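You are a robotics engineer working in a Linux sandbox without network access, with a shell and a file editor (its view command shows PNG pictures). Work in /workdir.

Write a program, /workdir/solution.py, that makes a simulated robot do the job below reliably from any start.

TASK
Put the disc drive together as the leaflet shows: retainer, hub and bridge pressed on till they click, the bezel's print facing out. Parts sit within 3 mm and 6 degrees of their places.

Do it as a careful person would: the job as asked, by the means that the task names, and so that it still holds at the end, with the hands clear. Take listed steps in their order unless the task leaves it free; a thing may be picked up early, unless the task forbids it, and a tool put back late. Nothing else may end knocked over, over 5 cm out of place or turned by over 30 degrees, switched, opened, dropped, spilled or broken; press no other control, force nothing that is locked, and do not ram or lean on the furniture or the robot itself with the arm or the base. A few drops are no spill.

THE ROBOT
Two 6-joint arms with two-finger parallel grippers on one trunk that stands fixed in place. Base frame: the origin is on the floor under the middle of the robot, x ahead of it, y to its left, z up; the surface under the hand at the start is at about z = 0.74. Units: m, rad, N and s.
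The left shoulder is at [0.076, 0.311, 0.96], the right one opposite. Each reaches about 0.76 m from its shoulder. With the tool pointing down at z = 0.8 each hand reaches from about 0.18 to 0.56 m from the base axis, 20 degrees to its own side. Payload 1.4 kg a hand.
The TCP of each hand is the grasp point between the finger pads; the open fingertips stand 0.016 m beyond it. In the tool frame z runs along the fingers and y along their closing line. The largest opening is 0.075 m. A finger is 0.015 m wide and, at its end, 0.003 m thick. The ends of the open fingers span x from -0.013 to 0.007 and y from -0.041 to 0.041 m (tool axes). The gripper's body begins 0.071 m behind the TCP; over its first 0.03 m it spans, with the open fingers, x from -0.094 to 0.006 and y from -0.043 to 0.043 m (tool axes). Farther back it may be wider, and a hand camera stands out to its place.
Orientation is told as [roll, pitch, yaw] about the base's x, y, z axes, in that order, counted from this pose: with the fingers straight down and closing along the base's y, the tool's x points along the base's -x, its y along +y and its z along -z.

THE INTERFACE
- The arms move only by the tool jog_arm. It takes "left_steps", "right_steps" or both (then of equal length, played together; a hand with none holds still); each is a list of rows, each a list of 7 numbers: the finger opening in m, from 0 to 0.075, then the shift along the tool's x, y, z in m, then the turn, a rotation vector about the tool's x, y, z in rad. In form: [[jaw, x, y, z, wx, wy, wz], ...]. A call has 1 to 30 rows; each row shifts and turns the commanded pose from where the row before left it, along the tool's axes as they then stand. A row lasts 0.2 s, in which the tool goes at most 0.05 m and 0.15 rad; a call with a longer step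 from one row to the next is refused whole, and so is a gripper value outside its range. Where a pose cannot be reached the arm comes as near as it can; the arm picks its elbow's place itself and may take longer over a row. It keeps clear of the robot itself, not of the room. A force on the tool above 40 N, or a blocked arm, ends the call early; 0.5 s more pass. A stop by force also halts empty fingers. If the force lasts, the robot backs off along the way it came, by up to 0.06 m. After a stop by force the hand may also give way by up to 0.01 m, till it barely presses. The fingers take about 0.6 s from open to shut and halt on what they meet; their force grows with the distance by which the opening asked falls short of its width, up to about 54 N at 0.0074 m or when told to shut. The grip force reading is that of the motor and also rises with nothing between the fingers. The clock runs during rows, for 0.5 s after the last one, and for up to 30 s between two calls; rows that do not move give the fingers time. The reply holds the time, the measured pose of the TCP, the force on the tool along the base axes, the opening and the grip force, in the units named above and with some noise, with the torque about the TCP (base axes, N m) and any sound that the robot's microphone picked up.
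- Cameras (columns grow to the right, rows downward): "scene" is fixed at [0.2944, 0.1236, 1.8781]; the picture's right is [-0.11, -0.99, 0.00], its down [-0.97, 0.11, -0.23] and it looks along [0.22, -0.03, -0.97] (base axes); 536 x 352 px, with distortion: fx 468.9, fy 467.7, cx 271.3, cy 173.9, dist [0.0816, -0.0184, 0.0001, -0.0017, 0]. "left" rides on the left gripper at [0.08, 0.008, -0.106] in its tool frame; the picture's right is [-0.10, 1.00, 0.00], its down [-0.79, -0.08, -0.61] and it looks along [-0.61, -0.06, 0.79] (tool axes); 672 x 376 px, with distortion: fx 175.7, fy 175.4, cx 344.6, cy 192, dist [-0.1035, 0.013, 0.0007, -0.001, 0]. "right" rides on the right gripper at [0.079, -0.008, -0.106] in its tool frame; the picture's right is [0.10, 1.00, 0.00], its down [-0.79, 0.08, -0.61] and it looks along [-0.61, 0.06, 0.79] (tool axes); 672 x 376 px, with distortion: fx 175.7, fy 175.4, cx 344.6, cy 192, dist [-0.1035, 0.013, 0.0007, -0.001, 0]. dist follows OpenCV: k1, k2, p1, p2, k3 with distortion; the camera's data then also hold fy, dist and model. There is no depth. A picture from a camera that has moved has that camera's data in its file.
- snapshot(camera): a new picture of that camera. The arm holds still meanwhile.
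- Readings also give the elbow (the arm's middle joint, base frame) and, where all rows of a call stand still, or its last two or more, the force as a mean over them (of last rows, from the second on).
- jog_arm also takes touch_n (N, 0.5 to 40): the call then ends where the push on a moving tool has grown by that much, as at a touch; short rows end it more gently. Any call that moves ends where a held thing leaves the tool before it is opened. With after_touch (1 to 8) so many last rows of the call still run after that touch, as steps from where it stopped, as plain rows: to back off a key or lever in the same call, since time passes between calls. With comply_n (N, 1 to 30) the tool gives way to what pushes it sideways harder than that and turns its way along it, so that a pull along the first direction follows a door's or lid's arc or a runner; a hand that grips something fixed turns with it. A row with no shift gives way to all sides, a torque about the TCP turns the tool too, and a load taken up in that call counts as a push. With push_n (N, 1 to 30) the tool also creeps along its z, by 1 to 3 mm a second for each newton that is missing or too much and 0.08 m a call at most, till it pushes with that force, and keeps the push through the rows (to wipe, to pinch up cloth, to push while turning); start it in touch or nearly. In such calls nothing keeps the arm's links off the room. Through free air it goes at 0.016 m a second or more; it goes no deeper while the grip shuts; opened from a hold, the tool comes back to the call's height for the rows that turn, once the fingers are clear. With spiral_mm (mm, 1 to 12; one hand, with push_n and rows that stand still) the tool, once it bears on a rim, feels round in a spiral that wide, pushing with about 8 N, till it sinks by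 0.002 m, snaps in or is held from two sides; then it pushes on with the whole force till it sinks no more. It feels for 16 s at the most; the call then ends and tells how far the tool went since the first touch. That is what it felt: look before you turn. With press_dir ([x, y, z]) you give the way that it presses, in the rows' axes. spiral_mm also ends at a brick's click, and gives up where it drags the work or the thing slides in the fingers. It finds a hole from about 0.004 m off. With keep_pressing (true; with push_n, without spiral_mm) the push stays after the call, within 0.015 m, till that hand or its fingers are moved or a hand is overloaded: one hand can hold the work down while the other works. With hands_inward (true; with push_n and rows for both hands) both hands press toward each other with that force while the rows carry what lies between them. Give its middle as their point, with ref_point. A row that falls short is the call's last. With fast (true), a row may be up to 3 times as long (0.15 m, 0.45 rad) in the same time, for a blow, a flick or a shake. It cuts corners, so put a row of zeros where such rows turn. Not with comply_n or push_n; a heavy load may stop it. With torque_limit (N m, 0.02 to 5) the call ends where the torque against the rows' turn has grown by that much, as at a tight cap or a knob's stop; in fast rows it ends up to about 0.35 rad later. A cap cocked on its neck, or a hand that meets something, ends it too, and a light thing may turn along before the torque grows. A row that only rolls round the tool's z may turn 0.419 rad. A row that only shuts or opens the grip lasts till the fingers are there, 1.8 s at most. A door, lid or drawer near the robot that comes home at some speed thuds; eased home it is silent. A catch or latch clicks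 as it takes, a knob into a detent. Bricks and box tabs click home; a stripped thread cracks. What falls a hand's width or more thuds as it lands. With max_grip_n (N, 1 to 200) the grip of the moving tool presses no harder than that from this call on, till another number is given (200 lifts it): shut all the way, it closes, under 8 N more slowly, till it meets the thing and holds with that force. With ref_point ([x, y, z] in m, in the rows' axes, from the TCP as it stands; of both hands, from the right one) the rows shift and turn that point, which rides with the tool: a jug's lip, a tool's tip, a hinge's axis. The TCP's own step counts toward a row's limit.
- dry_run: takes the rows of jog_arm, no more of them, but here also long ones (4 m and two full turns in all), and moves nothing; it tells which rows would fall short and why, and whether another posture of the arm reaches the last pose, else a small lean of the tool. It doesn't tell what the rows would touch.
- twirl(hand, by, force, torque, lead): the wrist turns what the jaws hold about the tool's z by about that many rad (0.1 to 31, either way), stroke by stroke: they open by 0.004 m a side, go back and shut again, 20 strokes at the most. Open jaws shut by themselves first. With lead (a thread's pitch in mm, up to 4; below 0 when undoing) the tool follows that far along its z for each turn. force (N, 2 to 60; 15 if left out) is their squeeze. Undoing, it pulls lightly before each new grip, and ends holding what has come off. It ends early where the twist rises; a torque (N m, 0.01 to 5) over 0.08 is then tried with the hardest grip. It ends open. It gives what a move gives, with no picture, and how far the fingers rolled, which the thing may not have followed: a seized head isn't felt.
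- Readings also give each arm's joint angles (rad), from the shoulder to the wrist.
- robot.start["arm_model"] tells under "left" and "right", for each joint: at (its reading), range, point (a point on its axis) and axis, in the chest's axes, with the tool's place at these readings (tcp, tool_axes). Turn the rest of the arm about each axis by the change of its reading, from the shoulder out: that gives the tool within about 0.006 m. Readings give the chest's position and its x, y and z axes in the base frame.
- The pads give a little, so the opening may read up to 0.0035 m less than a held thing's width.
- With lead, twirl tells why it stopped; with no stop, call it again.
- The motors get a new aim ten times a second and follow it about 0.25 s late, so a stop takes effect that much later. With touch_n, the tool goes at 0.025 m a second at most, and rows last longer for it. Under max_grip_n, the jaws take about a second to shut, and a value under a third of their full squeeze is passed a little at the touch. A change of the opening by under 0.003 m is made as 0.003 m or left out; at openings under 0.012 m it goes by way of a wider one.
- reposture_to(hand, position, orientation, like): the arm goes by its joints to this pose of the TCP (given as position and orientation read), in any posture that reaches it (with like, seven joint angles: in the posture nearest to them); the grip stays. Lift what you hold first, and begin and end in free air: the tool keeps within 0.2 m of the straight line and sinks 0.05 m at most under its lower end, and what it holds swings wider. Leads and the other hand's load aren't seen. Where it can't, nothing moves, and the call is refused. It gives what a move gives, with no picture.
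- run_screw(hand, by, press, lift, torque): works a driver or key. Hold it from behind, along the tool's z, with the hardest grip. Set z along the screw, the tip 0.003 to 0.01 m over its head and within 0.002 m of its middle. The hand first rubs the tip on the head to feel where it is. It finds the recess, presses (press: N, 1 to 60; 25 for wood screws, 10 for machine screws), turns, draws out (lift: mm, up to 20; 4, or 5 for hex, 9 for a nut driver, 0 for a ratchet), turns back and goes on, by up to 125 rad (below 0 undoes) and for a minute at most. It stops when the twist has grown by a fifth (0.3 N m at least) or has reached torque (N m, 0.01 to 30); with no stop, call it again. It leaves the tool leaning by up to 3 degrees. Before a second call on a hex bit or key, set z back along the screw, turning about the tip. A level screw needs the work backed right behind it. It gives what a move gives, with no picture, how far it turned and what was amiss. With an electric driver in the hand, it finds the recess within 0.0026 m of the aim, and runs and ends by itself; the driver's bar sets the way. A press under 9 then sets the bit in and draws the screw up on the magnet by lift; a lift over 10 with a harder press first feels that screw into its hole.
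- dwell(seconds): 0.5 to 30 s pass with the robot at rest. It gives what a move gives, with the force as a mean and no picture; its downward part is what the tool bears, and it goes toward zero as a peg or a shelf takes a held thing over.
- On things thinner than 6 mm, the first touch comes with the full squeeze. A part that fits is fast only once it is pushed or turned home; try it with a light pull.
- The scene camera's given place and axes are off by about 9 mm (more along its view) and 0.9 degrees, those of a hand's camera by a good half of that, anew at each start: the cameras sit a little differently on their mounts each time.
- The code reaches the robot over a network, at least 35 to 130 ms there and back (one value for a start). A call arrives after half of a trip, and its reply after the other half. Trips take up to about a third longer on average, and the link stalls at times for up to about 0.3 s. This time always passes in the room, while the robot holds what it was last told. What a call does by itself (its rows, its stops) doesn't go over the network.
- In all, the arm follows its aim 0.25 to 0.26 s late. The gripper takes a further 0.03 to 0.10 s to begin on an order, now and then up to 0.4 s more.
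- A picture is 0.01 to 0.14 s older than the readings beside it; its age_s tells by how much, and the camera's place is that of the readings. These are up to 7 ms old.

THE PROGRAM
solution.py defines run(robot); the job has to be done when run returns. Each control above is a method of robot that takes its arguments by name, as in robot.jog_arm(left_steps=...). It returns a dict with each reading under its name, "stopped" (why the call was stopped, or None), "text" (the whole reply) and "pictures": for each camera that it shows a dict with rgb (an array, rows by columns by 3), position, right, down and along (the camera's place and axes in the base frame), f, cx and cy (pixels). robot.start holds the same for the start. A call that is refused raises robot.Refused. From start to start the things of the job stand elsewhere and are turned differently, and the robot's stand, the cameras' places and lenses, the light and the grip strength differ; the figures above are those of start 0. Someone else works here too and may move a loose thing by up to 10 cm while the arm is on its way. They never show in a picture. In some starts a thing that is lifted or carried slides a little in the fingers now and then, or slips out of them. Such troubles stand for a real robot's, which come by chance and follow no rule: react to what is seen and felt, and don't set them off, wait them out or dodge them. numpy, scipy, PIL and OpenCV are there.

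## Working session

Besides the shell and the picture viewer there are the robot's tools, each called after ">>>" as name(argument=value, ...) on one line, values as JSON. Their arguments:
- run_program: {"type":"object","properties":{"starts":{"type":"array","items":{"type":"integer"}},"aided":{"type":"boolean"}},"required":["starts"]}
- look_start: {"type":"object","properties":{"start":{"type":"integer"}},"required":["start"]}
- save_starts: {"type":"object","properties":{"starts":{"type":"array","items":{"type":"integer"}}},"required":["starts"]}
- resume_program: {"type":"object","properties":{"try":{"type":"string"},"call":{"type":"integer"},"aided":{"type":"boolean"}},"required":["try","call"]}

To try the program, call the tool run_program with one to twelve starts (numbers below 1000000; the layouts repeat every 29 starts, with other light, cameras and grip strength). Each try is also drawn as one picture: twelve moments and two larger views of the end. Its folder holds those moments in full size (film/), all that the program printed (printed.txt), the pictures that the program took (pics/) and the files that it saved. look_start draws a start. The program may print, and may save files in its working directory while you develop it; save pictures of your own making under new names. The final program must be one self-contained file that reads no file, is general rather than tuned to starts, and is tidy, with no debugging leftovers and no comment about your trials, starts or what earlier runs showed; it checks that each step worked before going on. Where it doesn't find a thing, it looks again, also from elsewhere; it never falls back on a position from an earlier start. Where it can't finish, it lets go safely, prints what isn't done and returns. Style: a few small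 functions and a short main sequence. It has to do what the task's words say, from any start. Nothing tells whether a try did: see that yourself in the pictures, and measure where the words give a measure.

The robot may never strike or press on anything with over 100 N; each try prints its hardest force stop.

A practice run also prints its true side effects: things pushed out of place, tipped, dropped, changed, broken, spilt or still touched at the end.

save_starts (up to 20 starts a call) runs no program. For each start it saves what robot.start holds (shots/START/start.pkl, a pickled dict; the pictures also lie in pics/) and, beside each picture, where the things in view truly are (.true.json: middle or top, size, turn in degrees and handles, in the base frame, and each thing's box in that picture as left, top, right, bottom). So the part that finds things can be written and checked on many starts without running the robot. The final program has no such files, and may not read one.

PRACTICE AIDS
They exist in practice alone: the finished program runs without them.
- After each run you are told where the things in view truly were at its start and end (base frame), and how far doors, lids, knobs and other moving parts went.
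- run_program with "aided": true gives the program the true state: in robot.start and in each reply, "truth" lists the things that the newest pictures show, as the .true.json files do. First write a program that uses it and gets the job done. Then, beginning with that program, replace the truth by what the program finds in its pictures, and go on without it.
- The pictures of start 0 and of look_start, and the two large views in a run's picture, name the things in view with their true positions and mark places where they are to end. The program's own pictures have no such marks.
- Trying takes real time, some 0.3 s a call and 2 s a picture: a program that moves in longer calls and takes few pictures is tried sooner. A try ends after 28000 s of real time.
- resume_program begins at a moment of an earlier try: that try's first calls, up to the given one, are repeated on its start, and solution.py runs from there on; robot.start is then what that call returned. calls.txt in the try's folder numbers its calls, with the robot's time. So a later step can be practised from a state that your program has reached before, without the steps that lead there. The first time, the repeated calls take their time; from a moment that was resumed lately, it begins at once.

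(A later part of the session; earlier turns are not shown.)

```bash
cd /workdir && cat src/c_models.py src/c_parts.py src/d_arm.py
```

```text
# ---------------------------------------------------------------- models of the parts and the gripper (mm)

BLACK, DARK, HOLE, ANY = (55, 52, 54), (45, 45, 45), (20, 20, 20), (np.nan,) * 3
STEEL, TIN, BRASS, MOTOR = (110, 110, 110), (125, 122, 118), (170, 140, 65), (130, 125, 100)
WHITE, GREY, SLATE = (205, 205, 195), (125, 128, 130), (75, 74, 78)
ORANGE, BLUE, RED, YELLOW = (190, 100, 35), (40, 100, 170), (170, 45, 40), (195, 160, 45)


def box(x0, x1, y0, y1, z0, z1, colour):
    return list(itertools.product((x0, x1), (y0, y1), (z0, z1))), colour


def lathe(x, y, rings, colour):
    angles = np.linspace(0, 2 * np.pi, 12 if rings[0][0] < 4 else 28, endpoint=False)
    return [(x + r * np.cos(a), y + r * np.sin(a), z) for a in angles for r, z in rings], colour


def drum(x, y, z0, z1, r, colour):
    return lathe(x, y, [(r, z0), (r, z1)], colour)


def spot(x, y, z, r, colour):
    return drum(x, y, z - 0.5, z + 0.05, r, colour)


def pin(x, y, z0, z1):
    return lathe(x, y, [(1.5, z0), (1.5, z1 - 1.2), (0.6, z1)], STEEL)


def frame_shape():
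    solids = [box(-74.5, 74.5, -106.6, 106.6, 0, 3.8, BLACK), box(-74.5, 74.5, 103.3, 106.6, 3.8, 21, BLACK),
              drum(-58.4, -56, 3.8, 10.2, 4.5, BRASS), box(43, 62.7, -70.8, -41, 3.8, 5, (45, 85, 50)),
              box(49.6, 56.8, -62.5, -49.2, 5, 9.7, WHITE)]
    for k in (-1, 1):
        solids += [box(71 * k, 74.5 * k, -106.6, 106.6, 3.8, 21, BLACK),
                   box(62 * k, 74.5 * k, -7.8, 19.4, 3.8, 45.8, BLACK),
                   box(58 * k, 71 * k, -106.6, -102.6, 3.8, 21, BLACK),
                   box(58 * k, 71 * k, -91.1, -87.1, 3.8, 21, BLACK),
                   pin(68 * k, 6, 45.8, 54), pin(40 * k, -10, 3.8, 22), pin(40 * k, 80, 3.8, 22)]
    for x, boss, tip in ((-36, 5, 20), (-10, 9.8, 25), (19, 14.5, 36)):
        solids += [drum(x, -56, 3.8, boss, 5, BLACK), pin(x, -56, boss, tip)]
    return Shape(*solids)


def deck_shape():
    solids = [box(-50, 50, -55, 55, 0, 2.6, TIN), drum(0, -29, 2.6, 14, 12, MOTOR), pin(0, -29, 14, 22),
              box(-15.5, 15.5, 2, 33.5, 2.6, 16.4, SLATE), box(-8, 8, 9.3, 25.3, 16.4, 17.4, BLACK),
              spot(0, 17.3, 17.4, 3, BLUE), box(-8, 8, 33.5, 51, 2.6, 2.9, (170, 105, 45)),
              ([(35 + x, z, 7 + y) for x, y, z in drum(0, 0, 5, 27, 5, None)[0]], MOTOR)]
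    for k in (-1, 1):
        solids += [spot(40 * k, y, 2.6, 2.8, ANY) for y in (-45, 45)]
        solids += [box(16.9 * k, 22.1 * k, y - 2.6, y + 2.6, 2.6, 10, (35, 35, 35)) for y in (-8.9, 50.2)]
    return Shape(*solids)


def gear_shape(radius, colour):
    return Shape(drum(0, 0, 0, 4, radius, colour), drum(0, 0, 4, 14, 7.2, colour), spot(0, 0, 14, 2.2, HOLE))


def damper_shape(colour):
    return Shape(lathe(0, 0, [(6, 0), (7, 1.2), (7, 9.5), (6, 10.7)], colour), spot(0, 0, 10.7, 2.2, HOLE))


@functools.cache
def gripper_shape(opening, mirror):
    """The fingers and their rail in the tool's axes."""
    half, solids = opening / MM / 2, []
    for k in (-1, 1):
        root = (5.02, -94, 3.91, 23.98, -68.01) if k == mirror else (5.75, -94, 3.91, 25.27, -61.13)
        cuts = [(5.32, -6.86, 0.17, 2.92, 15.5), (4.31, -24.29, 0.12, 7.6, -8.08),
                (6.03, -67.14, 3.85, 23.39, -50.97), root]
        rings = [[(x - 0.49 * k * mirror, k * (y + half), z + 0.61 * k * mirror) for x in (x0, x1) for y in (y0, y1)]
                 for x0, x1, y0, y1, z in cuts]
        solids += [(a + b, DARK) for a, b in zip(rings, rings[1:])]
    return Shape(*solids, box(-27, 5, mirror * (half - 35), mirror * (half + 5), -68, -63.2, DARK),
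                 box(-21.7, 4.3, mirror * (half - 35), mirror * (half - 5), -79, -68, DARK),
                 box(-14.9, -2.9, -mirror * 37.9, mirror * 42, -80.7, -69.7, DARK))


FRAME, DECK = frame_shape(), deck_shape()
RETAINER = Shape(lathe(0, 0, [(7, 0), (7, 10), (6, 11)], RED))
HUB = Shape(drum(0, 0, 0, 9, 14, BLACK), lathe(0, 0, [(7.5, 9), (5, 13)], BRASS))
CLAMP = Shape(drum(0, 0, 0, 8, 9, (120, 120, 115)), drum(0, 0, 8, 16.5, 15.8, WHITE), spot(0, 0, 16.5, 9, ANY))
BRIDGE = Shape(box(-75, 75, -19, 19, 0, 7.5, SLATE), spot(0, 0, 7.5, 11, ANY),
               spot(-68, 0, 7.5, 2.3, HOLE), spot(68, 0, 7.5, 2.3, HOLE))
BEZEL = Shape(box(-70, 70, -5, 5, 0, 28, (160, 160, 160)), box(39, 53, -5.1, -4, 8, 14, (60, 140, 240)),
              box(-64, 64, -5.1, -4, 22, 24, (70, 70, 70)))
PALM = Shape(box(-85, -16, -46, 46, -100, -73, DARK), box(-16, -8, -46, 46, -100, -86, DARK),
             drum(-44, 0, -170, -93, 31, DARK))
CAMERA = Shape(box(64, 100, -22, 22, -130, -92, DARK), box(-15, 64, -10, 10, -135, -105, DARK))
@dataclass(eq=False)
class Part:
    name: str
    shape: Shape
    seat: tuple                 # its place in the frame (mm)
    depth: float                # how far it slides down there (mm)
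    holds: list                 # fingertip place (mm), width (mm) and yaws (None for any) of each grasp
    turns: int = 0              # in how many yaws it fits; 0 for a round part
    clicks: bool = False
    pose: np.ndarray = None     # where it was last seen
    in_hand: np.ndarray = None  # its pose in the tool's axes while it is held
    in_frame: np.ndarray = None  # its pose in the frame's axes once it is mounted

    @property
    def radius(self):
        return norm(self.shape.corners[:, :2], axis=1).max()


def leaflet():
    """The parts in the order of the leaflet's steps."""
    small, pinion, lengthwise = [((0, 0, 0), 14, None)], [((0, 0, 4), 14, None)], (0, np.pi)
    blue, orange = damper_shape(BLUE), damper_shape(ORANGE)
    return [Part('blue damper', blue, (-40, 80, 4), 18, small),
            Part('blue damper', blue, (40, 80, 4), 18, small),
            Part('orange damper', orange, (-40, -10, 4), 18, small),
            Part('orange damper', orange, (40, -10, 4), 18, small),
            Part('white gear', gear_shape(16.3, WHITE), (-36, -56, 5), 15, pinion),
            Part('yellow gear', gear_shape(18.3, YELLOW), (-10, -56, 10), 15, pinion),
            Part('grey gear', gear_shape(21.5, GREY), (19, -56, 15), 21, pinion),
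            Part('retainer', RETAINER, (19, -56, 29), 7, small, clicks=True),
            Part('deck', DECK, (0, 35, 15), 7, [((0, 17.7, 2.6), 31, lengthwise), ((0, -29, 2.6), 24, None)], 1),
            Part('hub', HUB, (0, 6, 29), 8, [((0, 0, 0), 28, None)], clicks=True),
            Part('bridge', BRIDGE, (0, 6, 46), 8, [((0, 0, 0), 38, lengthwise)], 2, clicks=True),
            Part('clamp', CLAMP, (0, 6, 46), 8, [((0, 0, 9), 32, None)]),
            Part('bezel', BEZEL, (0, -97, 4), 17, [((0, 0, 12), 10, lengthwise)], 1)]
# ---------------------------------------------------------------- one arm

JOINTS = [0, 1, 3, 4, 5, 6]
SWING, SHOULDER, ELBOW = 0, 1, 2
DOWN = np.diag([-1.0, 1, -1])
TIP = np.array([-0.5, 0, 15.5]) * MM
STIFFNESS = np.array([80, 80, 80, 10, 10, 10])
LEAST_STEP = np.array([5, 7, 12, 0.8, 0.8, 1.5]) * 1e-3


class Trouble(Exception):
    """A step did not work out."""


class Arm:
    """Kinematics and joint moves. self.error holds the joint offsets and the shift of the arm's foot."""

    def __init__(self, robot, side, start):
        model, chest = start['arm_model'][side], np.array(start['chest position'])
        self.robot, self.side, self.mirror = robot, side, 1 if side == 'left' else -1
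        self.zero, self.limits = np.array(model['at'])[JOINTS], np.array(model['range'])[JOINTS] + [0.05, -0.05]
        self.limits[ELBOW, 0] = 0.5
        self.pivots, self.axes = np.array(model['point'])[JOINTS] + chest, unit(np.array(model['axis'])[JOINTS])
        self.home = pose(model['tcp'] + chest, Rotation.from_matrix(np.transpose(model['tool_axes'])).as_matrix())
        square = np.array([0, 0, 1, 1, 1, 0]) * np.pi / 2
        self.home, self.axes, self.pivots = self.chain(square)
        self.zero, self.error, self.slack, self.held = square, np.zeros(12), np.eye(4), None
        self.friction = np.array([[-9, -26, -17, -19, -14, -17], [9, 21, 17, 19, 14, 17]]) * 1e-3
        self.take(start)
        self.aim, self.jaw, self.clicks = self.forward(self.q), self.width, 0
        self.usual = self.inverse(pose((0.4, 0.15 * self.mirror, 0.85), DOWN))

    def take(self, reply):
        self.q = np.array(reply[self.side + '_joint angles'])[JOINTS]
        self.width = reply[self.side + '_grip_width']
        self.force = np.array(reply[self.side + '_wrist_force'])  # DEV

    def chain(self, q):
        T, axes, pivots = np.eye(4), [], []
        for axis, pivot, angle in zip(self.axes, self.pivots, q - self.zero):
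            axes.append(T[:3, :3] @ axis)
            pivots.append(apply(T, pivot))
            R = turn(axis * angle)
            T = T @ pose(pivot - R @ pivot, R)
        return T @ self.home, np.array(axes), np.array(pivots)

    def forward(self, q):
        return self.chain(q)[0]

    def jacobian(self, q):
        """How the fingertips shift and turn with each joint."""
        T, axes, pivots = self.chain(q)
        return np.c_[np.cross(axes, apply(T, TIP) - pivots), axes].T

    def inverse(self, goal):
        """Joint angles for a pose; out of reach, the elbow comes out stretched beyond its limit."""
        wrist = np.r_[self.pivots[5, :2], self.pivots[4, 2]]
        motion = goal @ inv(self.home)
        x, y, z = apply(motion, wrist) - self.pivots[0]
        swing = -np.arctan2(y, x)
        R = turn((0, 0, swing)) @ motion[:3, :3]
        pitch, sway, roll = np.arctan2(R[0, 2], R[2, 2]), -np.arcsin(np.clip(R[1, 2], -1, 1)), np.arctan2(R[1, 0], R[1, 1])
        foot, upper, fore, hand = np.diff([*self.pivots[:4], wrist], axis=0) @ [1, 0, 1j]
        span = np.hypot(x, y) + 1j * z - foot - hand * np.exp(-1j * pitch)
        bend = (abs(span) ** 2 - abs(upper) ** 2 - abs(fore) ** 2) / (2 * abs(upper * fore))
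        elbow = np.angle(fore / upper) + np.arccos(np.clip(bend, -1, 1))
        shoulder = np.angle((upper + fore * np.exp(-1j * elbow)) / span)
        return self.zero + np.sign(self.axes.sum(1)) * [-swing, shoulder, elbow, pitch - shoulder - elbow, sway, roll]

    def footing(self, error):
        drift = self.forward(self.usual)[:3, 3] - self.forward(self.usual + error[:6])[:3, 3]
        return pose(self.pivots[0] + drift) @ step(error[6:]) @ pose(-self.pivots[0])

    def true_pose(self, q, error):
        return self.footing(error) @ self.forward(q + error[:6])

    @property
    def tool(self):
        """Where the tool truly is; self.slack is what the latest picture added to the readings."""
        return self.true_pose(self.q, self.error) @ self.slack

    def solve(self, goals):
        """The joint readings at which the tool truly is at each goal."""
        foot, slack = inv(self.footing(self.error)), inv(self.slack)
        return np.array([self.inverse(foot @ T @ slack) for T in goals]) - self.error[:6]

    def margin(self, q):
        """How far the joints stay from their limits."""
        return np.minimum(q - self.limits[:, 0], self.limits[:, 1] - q).min(-1)

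    def play(self, aims, **options):
        """Send joint aims, one a row."""
        rows = []
        for q in aims:
            T = self.forward(np.clip(q, *(self.limits + [-0.045, 0.045]).T))
            way = unstep(inv(self.aim) @ T)
            n = int(max(norm(way[:3]) / 0.049, norm(way[3:]) / 0.148)) + 1
            rows += [[float(self.jaw), *unstep(inv(step(way * i / n)) @ step(way * (i + 1) / n)).tolist()]
                     for i in range(n)]
            self.aim = T
        for first in range(0, len(rows), 30):
            reply = self.robot.jog_arm(**{self.side + '_steps': rows[first:first + 30]}, **options)
            self.take(reply)
            self.clicks += 'click' in reply['text']
            heard(self, reply)  # DEV
            if reply['stopped']:
                self.aim = self.forward(self.q)
                raise Trouble(reply['stopped'])

    def lead(self, way):
        """How far the aim must run ahead of each joint that is to turn that way."""
        return np.where(way > 0, self.friction[1], self.friction[0]) * (abs(way) > 1e-4)

    def follow(self, path, rest=2):
        """Go along joint positions. The last row takes the strain off, so that nothing creeps on."""
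        ways = np.diff([self.q, *path], axis=0)
        aims = [q + self.lead(way) for q, way in zip(path, ways)]
        self.play(aims + aims[-1:] * rest + [path[-1]])

    def share(self, way, still):
        """The same motion of the fingertips, as nearly as it goes with some joints left still."""
        J = self.jacobian(self.q + way / 2) * np.array([1, 1, 0.05 if still[SHOULDER] else 1, 0.02, 0.02, 0.1])[:, None]
        return np.linalg.lstsq(J * ~still, J @ way, rcond=1e-9)[0] * ~still

    def nudge(self, way):
        """A small step in free air, from which the joints' friction is learnt."""
        way = way * (abs(way) >= LEAST_STEP)
        goal = self.q + way
        self.follow([goal])
        log('   nudge', way * 1e3, 'left', (goal - self.q) * 1e3)  # DEV
        for j in np.flatnonzero(way):
            k = int(way[j] > 0)
            size = abs(self.friction[k, j] + 0.4 * np.clip(goal[j] - self.q[j], -0.008, 0.008))
            self.friction[k, j] = np.sign(way[j]) * np.clip(size, 0.004, 0.04)

    def glide(self, goal, pace=0.012):
        """Go straight to a pose nearby."""
        now = self.tool
        way = unstep(inv(now) @ goal)
        n = int(max(norm(way[:3]) / pace, norm(way[3:]) / 0.1)) + 1
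        path = self.solve([now @ step(way * (i + 1) / n) for i in range(n)])
        if self.margin(path[-1]) < -0.02:
            raise Trouble('out of reach')
        still = abs(path - self.q).max(0) < LEAST_STEP
        self.follow([self.q + self.share(q - self.q, still) for q in path])

    def travel(self, goal):
        """Go by the joints to a pose, the fingertips never below the straight line."""
        end = self.solve([goal])[0]
        if self.margin(end) < -0.02:
            raise Trouble('out of reach')
        speed = self.jacobian((self.q + end) / 2) @ (end - self.q)
        n = int(max(norm(speed[:3]) / 0.035, norm(speed[3:]) / 0.13)) + 1
        height = lambda q: apply(self.forward(q), TIP)[2]
        path = []
        for t in np.r_[np.arange(0.5, n), n] / n:
            q = self.q + t * (end - self.q)
            sag = (1 - t) * height(self.q) + t * height(end) - height(q)
            q[SHOULDER] += max(sag, 0) / min(self.jacobian(q)[2, SHOULDER], -0.1)
            path.append(q)
        self.follow(path)

    def grip(self, jaw, **options):
        self.jaw = jaw
        self.play([self.q], **options)
```

```bash
cd /workdir && cat src/e_cell.py src/g_plan.py src/h_handle.py
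```

```text
# ---------------------------------------------------------------- both arms, their cameras and the frame

PLAY = np.array([3, 3, 4, 5, 5, 4]) * 1e-3


class Cell:
    """Keeps the frame's pose and both arms' reading errors in one Kalman filter."""

    def __init__(self, robot, start):
        self.robot = robot
        self.arms = [Arm(robot, side, start) for side in ('left', 'right')]
        sigma = [0.015, 0.02, 0.02, 0.05, 0.04, 0.03] + [0.005] * 3 + [0.008] * 3
        self.cov = np.diag(np.square(sigma * 2 + [0.05, 0.05, 0.0005, 0.003, 0.003, 0.2]))
        towers = [((x, 6, 28), width, (yaw, yaw + np.pi)) for x in (-68.3, 68.3) for width, yaw in ((27, 0), (12.5, np.pi / 2))]
        self.frame, self.parts = Part('frame', FRAME, (0, 0, 0), 0, towers, 1), leaflet()
        for arm in self.arms:
            picture = start['pictures'][arm.side]
            axes = np.transpose([picture[k] for k in ('right', 'down', 'along')])
            arm.mount = inv(arm.aim) @ pose(picture['position'], Rotation.from_matrix(axes).as_matrix())
            view = View(picture)
            view.pose = arm.mount
            T, quality, _ = locate(view, gripper_shape(arm.width, arm.mirror), np.eye(4),
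                                   adjoint(arm.mount) @ spread(3, 6, 0.0055, 0.0055), tries=12, good=0.6)
            arm.mount = inv(T) @ arm.mount
            log('mount', arm.side, quality, unstep(T) * 1e3)  # DEV

    def scene(self, but=None):
        """Shape and pose of everything that is known."""
        for arm in self.arms:
            if arm.held:
                arm.held.pose = arm.tool @ arm.held.in_hand
        for part in self.parts:
            if part.in_frame is not None:
                part.pose = self.frame.pose @ part.in_frame
        return [(p.shape, p.pose) for p in [self.frame, *self.parts] if p is not but and p.pose is not None]

    def look(self, arm):
        reply = self.robot.snapshot(camera=arm.side)
        view = View(reply['pictures'][arm.side])
        view.truth = reply.get('truth')  # DEV
        eye = inv(arm.mount)
        view.hand = [(gripper_shape(arm.width, arm.mirror), eye), (PALM, eye)]
        arm.slack = np.eye(4)
        view.pose = arm.tool @ arm.mount
        view.quality = self.track(arm, view) if self.frame.pose is not None and arm.held is not self.frame else 0
        record(self, arm, view)  # DEV
        return view

    def track(self, arm, view):
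        """Fit the frame in a picture and learn from it."""
        own = slice(0, 12) if arm is self.arms[0] else slice(12, 24)
        seen = lambda q, error: inv(arm.true_pose(q, error) @ arm.mount) @ self.frame.pose
        expect = inv(seen(arm.q, arm.error))
        H = np.c_[np.zeros((6, 24)), np.eye(6)]
        H[:, own] = np.transpose([unstep(expect @ seen(arm.q, arm.error + 1e-5 * e)) * 1e5 for e in np.eye(12)])
        loose = H[:, own][:, :6] * PLAY
        S = H @ self.cov @ H.T + loose @ loose.T + spread(0.5, 0.5, 0.002, 0.002) ** 2
        others = self.scene(but=self.frame)
        T, quality, cov = locate(view, FRAME, self.frame.pose, np.linalg.cholesky(S) * 1.5, others, tries=3)
        if quality < 0.45:
            T, quality, cov = locate(view, FRAME, self.frame.pose, np.linalg.cholesky(S) * 5, others, tries=4)
        if quality < 0.45:
            return 0
        miss, in_camera = unstep(inv(self.frame.pose) @ T), inv(view.pose) @ T
        S = S + 4 * cov
        odd = miss @ np.linalg.solve(S, miss)
        K = self.cov @ H.T @ np.linalg.inv(S * max(1, odd / 15))
        change, self.cov = K @ miss, self.cov - K @ H @ self.cov
        for i, each in enumerate(self.arms):
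            each.error = each.error + change[12 * i:12 * i + 12]
        self.frame.pose = self.frame.pose @ step(change[24:])
        view.pose = self.frame.pose @ inv(in_camera)
        arm.slack = inv(arm.true_pose(arm.q, arm.error)) @ view.pose @ inv(arm.mount)
        view.odd = odd  # DEV
        return quality
# ---------------------------------------------------------------- choosing grasps

ROUND = np.arange(24) * np.pi / 12
PITCHES = np.arange(0, -0.81, -0.1)


@dataclass(eq=False)
class Grasp:
    arm: Arm
    tool: np.ndarray            # the tool's pose in the part's axes
    width: float
    pitch: float
    cost: float


def hold_pose(point, yaw, pitch):
    """The tool with the lowest corner of its fingertips at a point's height and its pads around that point."""
    x = (6.5 * min(1, -pitch / 0.5) - 1.5) * MM
    rise = (5.3 * MM - x) * np.sin(-pitch)
    return up(rise) @ flat(*point, yaw) @ pose(R=turn((0, pitch, 0)) @ DOWN) @ pose((-x, 0, -TIP[2]))


def clutter(cell, part, around):
    """Edge points of everything else near a place."""
    points = np.vstack([apply(T, shape.points[::2]) for shape, T in cell.scene(but=part)] + [cell.obstacles])
    far = norm(points[:, :2] - around[:2, 3], axis=1)
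    return points[(far < 0.15 + part.radius) & (far > 6 * MM)]


def clearance(arm, tool, opening, points):
    local = apply(inv(tool), points)
    local = local[(abs(local - [0, 0, -0.07]) < [0.115, 0.075, 0.1]).all(1)]
    if len(local) == 0:
        return 0.015
    return min(0.015, *(s.distance(local).min() for s in (gripper_shape(opening, arm.mirror), PALM, CAMERA)))


def strain(arm, tools, opening, points, lift=0.04):
    """How awkward each tool pose is: near the joints' limits or near other things."""
    q = arm.solve(tools)
    margin = np.minimum(arm.margin(q), arm.margin(arm.solve([up(lift) @ T for T in tools])))
    cost = 4 * np.maximum(0.15 - margin, 0) + 2 * np.maximum(1 - q[:, ELBOW], 0) + 0.15 * abs(q[:, 5])
    for i in np.flatnonzero(margin > 0.02):
        cost[i] += 3 * np.exp(-clearance(arm, tools[i], opening, points) / 0.004)
    return np.where(margin > 0.02, cost, np.inf)


def grasps(cell, part, at, holds):
    """The ways to take a part that lies at a pose, the best first."""
    points, found = clutter(cell, part, at), []
    for arm, (point, width, yaws) in itertools.product(cell.arms, holds):
        ways = list(itertools.product(ROUND if yaws is None else yaws, PITCHES))
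        tools = [hold_pose(np.array(point) * MM, *way) for way in ways]
        costs = strain(arm, [at @ T for T in tools], (width + 16) * MM, points)
        found += [Grasp(arm, T, width * MM, pitch, cost + 3 * pitch ** 2 - pitch)
                  for T, (_, pitch), cost in zip(tools, ways, costs) if np.isfinite(cost)]
    return sorted(found, key=lambda grasp: grasp.cost)


def seating(cell, part, grasp):
    """Cost and pose (in the frame's axes) of the best way to seat a part that is held like this."""
    yaws = np.arange(part.turns) * np.pi if part.turns else ROUND
    seats = [flat(*np.array(part.seat) * MM, yaw) for yaw in yaws]
    points = clutter(cell, part, cell.frame.pose @ seats[0])
    costs = strain(grasp.arm, [cell.frame.pose @ T @ up(2 * MM) @ grasp.tool for T in seats], grasp.width + 9 * MM, points)
    return costs.min(), seats[costs.argmin()]
# ---------------------------------------------------------------- taking, carrying and seating

SAFE = TABLE + 0.085


def raised(arm, tool, height):
    """A pose above the tool's with the fingertips at that height, drawn back and leant as far as the reach needs."""
    tip = apply(tool, TIP)
    out = unit((tip - arm.pivots[0]) * [1, 1, 0])
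    top = np.r_[tip[:2], height]
    ways = sorted(itertools.product(np.arange(0, 0.2, 0.01), np.arange(0, 0.5, 0.05)), key=lambda w: w[0] + 0.3 * w[1])
    for back, lean in ways:
        T = pose(top - back * out, turn(lean * np.cross(out, (0, 0, 1)))) @ pose(-tip) @ tool
        q = arm.solve([T])[0]
        if arm.margin(q) > 0.03 and q[ELBOW] > 0.6:
            return T
    raise Trouble('out of reach')


def rise(arm, height=SAFE):
    now = apply(arm.tool, TIP)[2]
    if now < height - 0.01:
        if now < height - 0.05:
            arm.glide(raised(arm, arm.tool, now + 0.025))
        arm.glide(raised(arm, arm.tool, height), 0.02)


def go_over(arm, tool, height=SAFE):
    rise(arm, height)
    arm.travel(raised(arm, tool, height))


def line_up(arm, measure, gap, tolerance, span=0.0):
    """Bring the tool to where a turn of the shoulder alone lowers it by about gap onto the measured goal."""
    for attempt in range(9):
        way = arm.solve([measure()])[0] - arm.q
        J = arm.jacobian(arm.q)
        way = arm.share(way, (abs(way) < 1.5 * LEAST_STEP) & [True, False, True, False, False, False])
        height = -J[2, SHOULDER] * way[SHOULDER]
        way[SHOULDER] = 0
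        off = J @ way
        miss = norm(off[:2]) + span * abs(off[5])
        level = abs(height - gap) < 2.5 * MM + 0.2 * gap
        log('  line_up', attempt, 'height', height * 1e3, 'off', off * 1e3)  # DEV
        if level and miss < tolerance * (1 + attempt / 6):
            return height
        way[SHOULDER] = 0 if level else (gap - height) / J[2, SHOULDER]
        arm.nudge(way)
    raise Trouble('the hand does not settle')


def sink(arm, depth):
    """Lower the tool a little by the shoulder alone; the wrist is left ready to give way."""
    J = arm.jacobian(arm.q)
    way = np.zeros(6)
    way[SHOULDER] = -depth / J[2, SHOULDER]
    aim = arm.q + way + arm.lead(way)
    aim[3] += 0.6 * arm.friction[0, 3]
    arm.play([aim - way / 2, aim, aim, aim])


def take(cell, part, grasp):
    arm, top = grasp.arm, part.shape.corners[:, 2].max()
    reach = top - apply(grasp.tool, TIP)[2] + 8 * MM

    def measure(height):
        spot_part(cell, cell.look(arm), part)
        return up(height) @ part.pose @ grasp.tool

    arm.jaw = grasp.width + 16 * MM
    go_over(arm, part.pose @ grasp.tool)
    arm.glide(measure(reach), 0.02)
    line_up(arm, lambda: measure(reach - 4 * MM), 4 * MM, 3 * MM, 0.03)
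    arm.glide(up(4 * MM) @ part.pose @ grasp.tool)
    sink(arm, line_up(arm, lambda: measure(0), 3 * MM, 1.2 * MM, 0.02) + 1.5 * MM)
    arm.grip(0, max_grip_n=25)
    view = cell.look(arm)
    log('  gripped', arm.width, grasp.width, 'tip z', (apply(arm.tool, TIP)[2] - TABLE) * 1e3)  # DEV
    if abs(arm.width - grasp.width + 1 * MM) > 3.5 * MM:
        raise Trouble('the fingers missed the ' + part.name)
    part.in_hand = inv(arm.tool) @ part.pose
    part.in_hand[1, 3] -= apply(part.in_hand @ grasp.tool, TIP)[1]
    arm.held = part
    check_hold(cell, arm, view, spread(1.5, 0.5, 0.02, 0.05))


def check_hold(cell, arm, view, B):
    part = arm.held
    T, quality, _ = locate(view, part.shape, arm.tool @ part.in_hand, B * ([1] * 5 + [1 if part.turns else 0.01]),
                           cell.scene(but=part), tries=2)
    log('  hold', quality, unstep(inv(arm.tool @ part.in_hand) @ T) * 1e3, 'at', (inv(arm.tool) @ T)[:3, 3] * 1e3, versus(cell, view, part, T))  # DEV
    part.in_hand = inv(arm.tool) @ T


def seat_part(cell, arm, seat):
    part = arm.held
    entry = lambda height: cell.frame.pose @ seat @ up(part.depth * MM + height) @ inv(part.in_hand)

    def measure():
        check_hold(cell, arm, cell.look(arm), spread(0.7, 0.1, 0.01, 0.01))
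        return entry(0)

    go_over(arm, entry(0))
    measure()
    arm.glide(entry(10 * MM))
    for attempt in range(5):
        measure()
        arm.glide(entry(4 * MM))
        sink(arm, line_up(arm, measure, 2.5 * MM, 0.4 * MM, part.radius * (part.turns > 0)) + 4 * MM)
        measure()
        sunk = (entry(0) - arm.tool)[2, 3]
        log(' SUNK', sunk * 1e3, unstep(inv(cell.frame.pose @ seat) @ arm.tool @ part.in_hand) * 1e3)  # DEV
        if sunk > 2 * MM:
            break
        arm.glide(entry(6 * MM))
    arm.glide(entry(-(part.depth + 2) * MM), 0.005)
    measure()
    if part.clicks:
        for force in (10, 18, 26):
            press(arm, force)
            measure()


def press(arm, force):
    J = arm.jacobian(arm.q)
    way = -force * J[2] / STIFFNESS
    way[1:3] += arm.lead(way)[1:3]
    start = arm.q
    arm.play([start + way * t for t in (0.2, 0.4, 0.6, 0.8, 1, 1, 1)])
    log('  press', force, arm.force, J @ (arm.q - start) * 1e3, arm.clicks)  # DEV
    arm.play([arm.q + way / 2, arm.q])


def let_go(cell, arm, by=9 * MM):
    cell.scene()
    arm.held = None
    arm.grip(min(arm.width + by, 0.075))
    rise(arm)
```

```bash
cd /workdir && cat dev.py exp/e3.py plot.py
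```

```text
import pickle, time, os
np.set_printoptions(precision=2, suppress=True, linewidth=200)
def log(*a):
    with open('log.txt', 'a') as f:
        print(*[round(float(x), 3) if isinstance(x, (float, np.floating)) else x for x in a], file=f)
def overlay(view, z=2, crop=None, g=0.6, at=None):
    im = cv2.resize((255 * (view.rgb[..., ::-1] / 255.) ** g).astype(np.uint8), None, fx=z, fy=z, interpolation=cv2.INTER_CUBIC)
    dbgs = [d for d in getattr(view, 'shown', []) if d]
    for d in dbgs:
        for p, l in zip(d['uv'], d['l']):
            cv2.circle(im, tuple((((p + .5) * z - .5) * 16).round().astype(int)), 12, (0, 255, 0) if l > 0.3 else (0, 0, 255), -1, cv2.LINE_AA, 4)
    if crop:
        if at is None:
            uv = dbgs[-1]['uv']; at = (uv.min(0) + uv.max(0)) / 2
        im = cv2.getRectSubPix(im, crop, tuple(float(round(a * z)) + .5 for a in at))
    return np.ascontiguousarray(im[::-1, ::-1])
def true_pose(t):
    return flat(*t['centre'][:2], t['foot_top_z'][0], np.radians(t['yaw']))
REC = []; TRUTH = {}; CALLS = [0]
def heard(arm, reply):
    CALLS[0] += 1; TRUTH['clock'] = reply['clock']
    odd = [l for l in reply['text'].split('\n') if not l.startswith(('left', 'right', 'chest', 'clock'))]
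    if odd or reply['stopped']: log('  !!', reply['clock'], reply['stopped'], odd)
def record(cell, arm, view):
    CALLS[0] += 1
    for t in view.truth or []:
        if t['name'] == 'drive frame': TRUTH['frame'] = t
    view.n = len(REC)
    REC.append(dict(side=arm.side, q=arm.q, pose=view.pose, width=arm.width, mount=arm.mount, truth=view.truth, tf=TRUTH.get('frame'), quality=view.quality, error=arm.error,
                    parts=[(p.pose, p.in_frame, p.in_hand if arm.held is p else None) for p in [cell.frame] + cell.parts]))
    log('    look', view.n, 'call', CALLS[0], 't', TRUTH.get('clock'), arm.side, 'q', view.quality, 'odd', round(getattr(view, 'odd', 0)), 'slack', (unstep(arm.slack) * 1e3).round(1))
def truth_of(truth, part, near):
    ts = [t for t in truth or [] if t['name'].endswith(part.name)]
    return min(ts, key=lambda t: norm(t['centre'] - near[:3, 3])) if ts else None
def versus(cell, view, part, T):
    t = truth_of(view.truth, part, T)
    if not t or 'frame' not in TRUTH: return ''
    mine = apply(inv(cell.frame.pose) @ T, (0, 0, t['size'][2] / 2)); true = apply(inv(true_pose(TRUTH['frame'])), t['centre'])
    return f"err {((mine - true) * 1e3).round(1)} true-seat {((true - [0, 0, t['size'][2] / 2]) * 1e3 - part.seat).round(1)} tilt {t['tilt']}"
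import traceback
def spot_part(cell, view, part):
    t=truth_of(view.truth,part,part.pose);G=part.pose
    if t:
        G=cell.frame.pose@inv(true_pose(TRUTH['frame']))@true_pose(t)
        G=flat(*G[:2,3],TABLE,yaw_of(G) if part.turns else yaw_of(part.pose))
    T,q,_=locate(view,part.shape,G,spread(4,.5,.02,.03 if part.turns else 1e-4),cell.scene(but=part),tries=3)
    log('  spot',part.name,q,versus(cell,view,part,T));part.pose=flat(*T[:3,3],yaw_of(T))
def run(robot):
    c=Cell(robot,robot.start);tr=list(robot.start['truth']);TRUTH['frame']=tr[0];c.frame.pose=true_pose(tr[0]);c.obstacles=np.zeros((0,3))
    for p in c.parts:
        t=truth_of(tr,p,c.frame.pose@pose(np.array(p.seat)*MM))
        if t:tr.remove(t);p.pose=true_pose(t)
    try:
        for a in c.arms:a.travel(raised(a,pose((.25,.4*a.mirror,.9),DOWN),.9))
        for a in c.arms:
            for p in ((.3,.1*a.mirror,.9),(.36,.05*a.mirror,.83)):
                a.travel(raised(a,flat(*p,-.5*a.mirror)@pose(R=DOWN),p[2]));c.look(a)
            a.travel(raised(a,pose((.25,.4*a.mirror,.9),DOWN),.9))
        last=None
        for p in c.parts[:8]:
            if p.pose is None:continue
            t0=time.time();G=grasps(c,p,p.pose,p.holds);opts=[]
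            for a in c.arms:
                for pitch in PITCHES:
                    g=next((g for g in G if g.arm is a and g.pitch==pitch),None)
                    if g:
                        cost,seat=seating(c,p,g);opts.append((cost+g.cost,g,seat))
            if not opts:continue
            cost,g,seat=min(opts,key=lambda o:o[0]);log('PART',p.name,p.seat,cost,g.cost,g.arm.side,g.pitch,time.time()-t0)
            if not np.isfinite(cost):continue
            if last and last is not g.arm:last.travel(raised(last,pose((.25,.4*last.mirror,.9),DOWN),.9))
            last=g.arm
            try:
                take(c,p,g);seat_part(c,g.arm,seat);p.in_frame=seat
            except Trouble:log(traceback.format_exc())
            let_go(c,g.arm);v=c.look(g.arm);log('DONE',p.name,versus(c,v,p,p.pose))
    finally:pickle.dump(REC,open('rec.pkl','wb'))
import numpy as np,cv2
COL=[(200,0,0),(0,0,220),(0,150,0),(0,150,220),(180,0,180),(120,120,0),(0,0,0)]
def panel(series,title='',w=400,h=300,line=True):
    im=np.full((h,w,3),255,np.uint8)
    X=np.concatenate([s[0] for s in series]);Y=np.concatenate([s[1] for s in series])
    x0,x1,y0,y1=np.nanmin(X),np.nanmax(X),np.nanmin(Y),np.nanmax(Y);x1+=1e-9;y1+=1e-9
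    f=lambda x,y:(int(40+(x-x0)/(x1-x0)*(w-50)),int(h-20-(y-y0)/(y1-y0)*(h-40)))
    def ticks(a,b):
        st=10**np.floor(np.log10((b-a)/4));st*=[k for k in (1,2,5,10) if (b-a)/(st*k)<8][0]
        return np.arange(np.ceil(a/st),np.floor(b/st)+1)*st
    for x in ticks(x0,x1): cv2.line(im,f(x,y0),f(x,y1),(225,)*3);cv2.putText(im,f'{x:g}',(f(x,y0)[0]-8,h-5),0,0.35,(0,0,0))
    for y in ticks(y0,y1): cv2.line(im,f(x0,y),f(x1,y),(225,)*3);cv2.putText(im,f'{y:g}',(2,f(x0,y)[1]+4),0,0.35,(0,0,0))
    for i,(x,y) in enumerate(series):
        P=[f(a,b) for a,b in zip(x,y) if np.isfinite(a+b)]
        if line:cv2.polylines(im,[np.array(P)],False,COL[i%7],1,cv2.LINE_AA)
        for p in P:cv2.circle(im,p,2,COL[i%7],-1)
    cv2.putText(im,title,(45,14),0,0.45,(0,0,0))
    return im
def grid(ims,n,f='v/b.png'):
    ims=list(ims)
    while len(ims)%n:ims.append(np.zeros_like(ims[0]))
    cv2.imwrite(f,np.vstack([np.hstack(ims[i:i+n]) for i in range(0,len(ims),n)]))
```

View /workdir/start0/pics/000_scene.png

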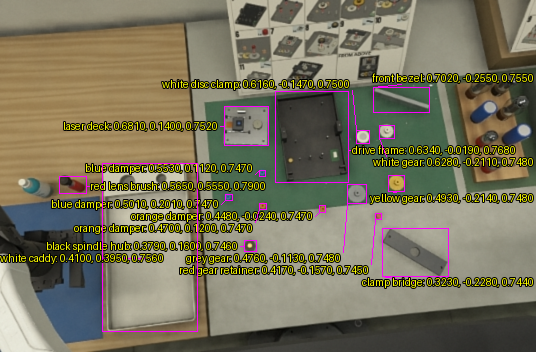

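View /workdir/v/leaf.png

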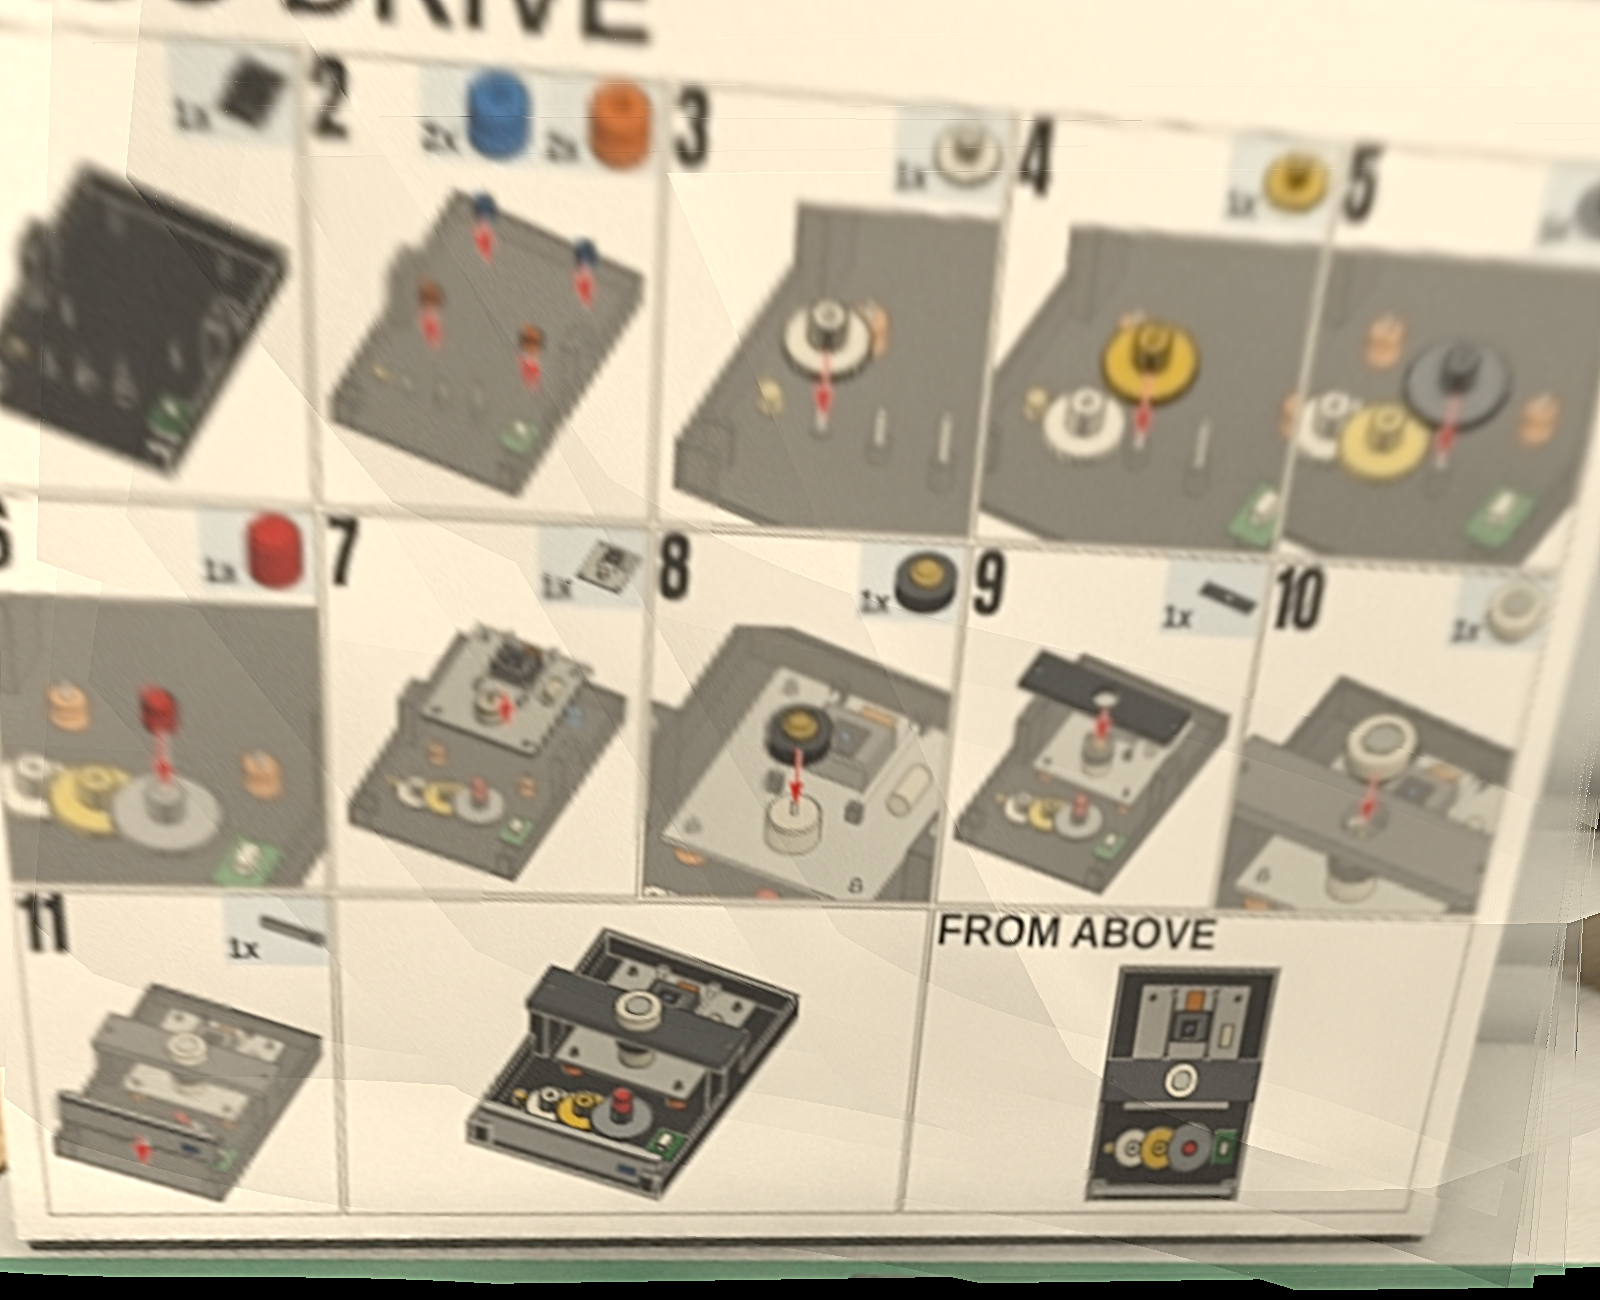

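```bash
cd /workdir && ls runs runs/011* && cat runs/011_start15/log.txt | tail -120 | cut -c1-220 | head -100
```

```text
runs:
002_start1
004_start11
005_start11
005_start5
006_start5
007_start15
007_start19
008_start15
009_start15
010_start15
010_start18
010_start21
010_start26
011_start15
011_start26

runs/011_start15:
calls.txt
film
film.png
log.txt
pics
printed.txt
rec.pkl
solution.py

runs/011_start26:
calls.txt
film
film.png
log.txt
pics
printed.txt
rec.pkl
solution.py
  spot yellow gear 0.539 err [-1.  -0.9  0.1] true-seat [ 235. -185.  -11.] tilt 0
  line_up 8 height 37.435 off [  -47.59   -49.85   -30.48  -600.44   -81.08 -1932.63]
   nudge [  170.41    82.53    98.    -467.91   114.99 -1797.92] left [  170.41    98.53    89.    -469.91   111.99 -1809.92]
Traceback (most recent call last):
  File "solution.py", line 914, in run
    take(c,p,g);seat_part(c,g.arm,seat);p.in_frame=seat
    ~~~~^^^^^^^
  File "solution.py", line 773, in take
    line_up(arm, lambda: measure(reach - 4 * MM), 4 * MM, 3 * MM, 0.03)
    ~~~~~~~^^^^^^^^^^^^^^^^^^^^^^^^^^^^^^^^^^^^^^^^^^^^^^^^^^^^^^^^^^^^
  File "solution.py", line 749, in line_up
    raise Trouble('the hand does not settle')
<run_path>.Trouble: the hand does not settle

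    look 85 call 197 t 222.8 left q 0.632 odd 4 slack [ 0.5  0.5 -0.8  1.7  4.7  9.3]
DONE yellow gear err [-0.9 -0.8  0.1] true-seat [ 235. -185.  -11.] tilt 0
PART grey gear (19, -56, 15) 0.354 0.078 left 0.0 0.338
    look 86 call 199 t 224.6 left q 0.656 odd 3 slack [ 0.7  0.9 -0.3  1.7  3.8  8.5]
  spot grey gear 0.535 err [-1.   1.1 -0.8] true-seat [-127. -145.  -16.] tilt 0
    look 87 call 201 t 225.7 left q 0.677 odd 2 slack [ 0.3  0.5 -0.8  1.3  4.7  6.6]
  spot grey gear 0.578 err [ 0.1  0.  -0.9] true-seat [-127. -145.  -16.] tilt 0
  line_up 0 height -106.368 off [  105.68   233.92  -197.74  -344.8    221.87 -1383.09]
   nudge [ -600.85  -274.86   871.91  -795.04   148.19 -2025.27] left [ -603.85  -271.86   866.91  -809.04   150.19 -2025.27]
    look 88 call 203 t 226.7 left q 0.676 odd 1 slack [-0.2  0.2 -1.2  0.6  5.7  3.3]
  spot grey gear 0.63 err [ 0.3 -0.2 -0.8] true-seat [-127. -145.  -16.] tilt 0
  line_up 1 height -104.51 off [  108.88   229.36  -197.02  -382.48   229.05 -1376.71]
   nudge [ -604.1   -273.31   871.49  -813.25   149.56 -2028.89] left [ -606.1   -257.31   852.49  -830.25   147.56 -2030.89]
    look 89 call 205 t 227.7 left q 0.652 odd 2 slack [-0.7  0.4 -1.7  0.4  7.2  4.2]
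  spot grey gear 0.609 err [ 0.4 -0.3 -0.8] true-seat [-127. -145.  -16.] tilt 0
  line_up 2 height -96.841 off [  112.31   219.44  -193.63  -434.18   237.36 -1366.46]
   nudge [ -605.51  -259.07   857.61  -835.27   147.31 -2029.47] left [ -610.51  -252.07   844.61  -842.27   147.31 -2029.47]
    look 90 call 207 t 228.6 left q 0.633 odd 2 slack [-0.6 -0.2 -1.7  1.6  8.   1.8]
  spot grey gear 0.562 err [ 0.2 -1.  -0.8] true-seat [-127. -145.  -16.] tilt 0
  line_up 3 height -94.08 off [  115.88   215.9   -191.43  -463.91   245.08 -1357.96]
   nudge [ -611.34  -255.01   849.32  -844.99   148.51 -2032.93] left [ -613.34  -248.01   841.32  -851.99   148.51 -2032.93]
    look 91 call 209 t 229.7 left q 0.629 odd 2 slack [-0.5 -0.5 -1.6  1.2  7.9  1.4]
  spot grey gear 0.604 err [ 0.5 -1.4 -0.8] true-seat [-127. -145.  -16.] tilt 0
  line_up 4 height -90.818 off [  118.01   212.02  -189.76  -484.9    247.67 -1352.23]
   nudge [ -613.16  -248.62   841.73  -851.65   148.17 -2033.2 ] left [ -617.16  -231.62   818.73  -849.65   148.17 -2033.2 ]
    look 92 call 211 t 230.6 left q 0.617 odd 2 slack [-0.6 -0.3 -1.4  1.3  6.5  1.5]
  spot grey gear 0.572 err [ 0.3 -1.5 -0.8] true-seat [-127. -145.  -16.] tilt 0
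  line_up 5 height -83.533 off [  121.38   207.61  -184.73  -503.2    241.86 -1346.2 ]
   nudge [ -617.37  -232.11   818.53  -847.71   148.33 -2033.42] left [ -618.37  -218.11   794.53  -845.71   150.33 -2033.42]
    look 93 call 213 t 231.5 left q 0.628 odd 3 slack [-0.8 -0.7 -1.7  0.8  5.3  2. ]
  spot grey gear 0.626 err [ 0.1 -0.8 -0.8] true-seat [-127. -145.  -16.] tilt 0
  line_up 6 height -76.02 off [  124.17   202.5   -178.47  -533.39   233.26 -1340.64]
   nudge [ -620.32  -214.96   790.36  -843.62   149.99 -2034.9 ] left [ -624.32  -207.96   779.36  -843.62   149.99 -2034.9 ]
    look 94 call 215 t 232.5 left q 0.619 odd 4 slack [-0.5 -1.1 -1.7  0.8  5.7  1.1]
  spot grey gear 0.62 err [-0.2 -1.  -0.8] true-seat [-127. -145.  -16.] tilt 0
  line_up 7 height -72.974 off [  127.35   200.57  -176.08  -546.85   233.9  -1335.32]
   nudge [ -626.22  -208.14   779.46  -843.93   149.98 -2037.84] left [ -631.22  -197.14   763.46  -845.93   149.98 -2037.84]
    look 95 call 217 t 233.4 left q 0.632 odd 4 slack [-0.7 -1.  -1.7  0.6  5.9  1.3]
  spot grey gear 0.574 err [-0.5 -0.7 -0.8] true-seat [-127. -145.  -16.] tilt 0
  line_up 8 height -68.24 off [  131.18   196.45  -172.82  -568.47   234.48 -1326.25]
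   nudge [ -631.89  -197.46   763.82  -846.31   149.81 -2038.41] left [ -633.89  -183.46   743.82  -846.31   151.81 -2038.41]
Traceback (most recent call last):
  File "solution.py", line 914, in run
    take(c,p,g);seat_part(c,g.arm,seat);p.in_frame=seat
    ~~~~^^^^^^^
  File "solution.py", line 773, in take
    line_up(arm, lambda: measure(reach - 4 * MM), 4 * MM, 3 * MM, 0.03)
    ~~~~~~~^^^^^^^^^^^^^^^^^^^^^^^^^^^^^^^^^^^^^^^^^^^^^^^^^^^^^^^^^^^^
  File "solution.py", line 749, in line_up
    raise Trouble('the hand does not settle')
<run_path>.Trouble: the hand does not settle

    look 96 call 220 t 235.2 left q 0.602 odd 3 slack [-1.2 -0.6 -1.7  1.1  5.6  0.1]
DONE grey gear err [-0.5 -0.7 -0.8] true-seat [-127. -145.  -16.] tilt 0
PART retainer (19, -56, 29) 0.923 0.795 left -0.3 0.456
    look 97 call 222 t 241.1 left q 0.644 odd 4 slack [ 2.  -0.3  0.7  3.3  6.6  1. ]
  spot retainer 0.466 err [-1.2 -2.1 -0.3] true-seat [213.  -96.  -29.5] tilt 8
    look 98 call 224 t 243.6 left q 0.754 odd 4 slack [ 1.4  1.5  0.2  3.6 11.6 -3.3]
  spot retainer 0.426 err [-1.4 -1.6 -0.5] true-seat [213.  -96.  -29.5] tilt 8
  line_up 0 height 11.391 off [  4.64  -2.97   0.33  -9.95 -19.6   -1.35]
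   nudge [  0.    15.15   0.   -20.39   7.65  -3.12] left [  0.    19.15  -4.     0.61 -11.35   1.88]
    look 99 call 226 t 245.2 left q 0.788 odd 4 slack [ 1.4  1.3 -0.2  4.8  8.5 -4.6]
  spot retainer 0.5 err [ 0.  -1.3 -0.4] true-seat [213.  -96.  -29.5] tilt 8
  line_up 1 height 17.736 off [  0.83  -5.09   5.1  -18.36   3.33  -1.96]
   nudge [  0.    27.87 -20.46   8.89 -14.65   1.64] left [  0.    23.87  -4.46 -11.11  15.35 -15.36]
    look 100 call 228 t 246.8 left q 0.754 odd 3 slack [ 1.1  1.5  0.3  2.2 11.2 -3.2]
  spot retainer 0.442 err [-1.3 -1.6 -0.5] true-seat [213.  -96.  -29.5] tilt 8
  line_up 2 height 9.903 off [  3.26   2.2   -4.3    8.98 -19.92 -10.54]
   nudge [  0.    12.    18.18 -24.34  17.84 -15.14] left [  0.    16.   -44.82  10.66 -12.16  -2.14]
    look 101 call 230 t 248.4 left q 0.739 odd 5 slack [ 1.   1.3 -1.   2.2  6.6 -3.7]
  spot retainer 0.448 err [ 0.1 -1.8 -0.4] true-seat [213.  -96.  -29.5] tilt 8
  line_up 3 height 17.86 off [  8.43 -14.29  16.34 -43.19 -15.72  -5.34]
   nudge [  0.    28.81 -66.52  23.67 -17.45  -1.7 ] left [  0.    24.81 -19.52   6.67  14.55   2.3 ]
    look 102 call 232 t 250.0 left q 0.732 odd 4 slack [ 1.7  0.8  0.7  8.8  9.1 -5.5]
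  spot retainer 0.397 err [-1.1 -2.2 -0.5] true-seat [213.  -96.  -29.5] tilt 8
  line_up 4 height 9.811 off [  3.58   1.65   0.11  10.04 -18.05   5.48]
   nudge [ 0.   11.82  0.   -4.37 20.91  0.  ] left [ 0.   15.82 -7.   11.63 -7.09 -2.  ]
    look 103 call 234 t 251.5 left q 0.765 odd 2 slack [ 1.   1.2  0.2  2.2  9.2 -2.2]
  spot retainer 0.477 err [-0.8 -1.5 -0.5] true-seat [213.  -96.  -29.5] tilt 8
  line_up 5 height 10.74 off [-1.76 -0.37 -0.13 -2.92  8.55 -1.41]
   nudge [ 0.   13.64  0.    3.45 -8.44  0.  ] left [  0.    16.64 -31.     3.45  13.56  -3.  ]
    look 104 call 236 t 253.2 left q 0.817 odd 3 slack [ 1.4  1.3  0.3  4.1 11.7 -2.1]
  spot retainer 0.383 err [-1.  -1.3 -0.4] true-seat [213.  -96.  -29.5] tilt 8
  line_up 6 height 14.231 off [  9.14  -6.3   10.35 -12.74 -30.52   1.3 ]
   nudge [  0.    21.11 -41.05  11.36  14.45  -1.96] left [  0.    18.11 -25.05   0.36  -6.55   3.04]
    look 105 call 238 t 254.7 left q 0.761 odd 2 slack [ 1.   0.9 -0.4  2.9  6.2 -3.1]
```

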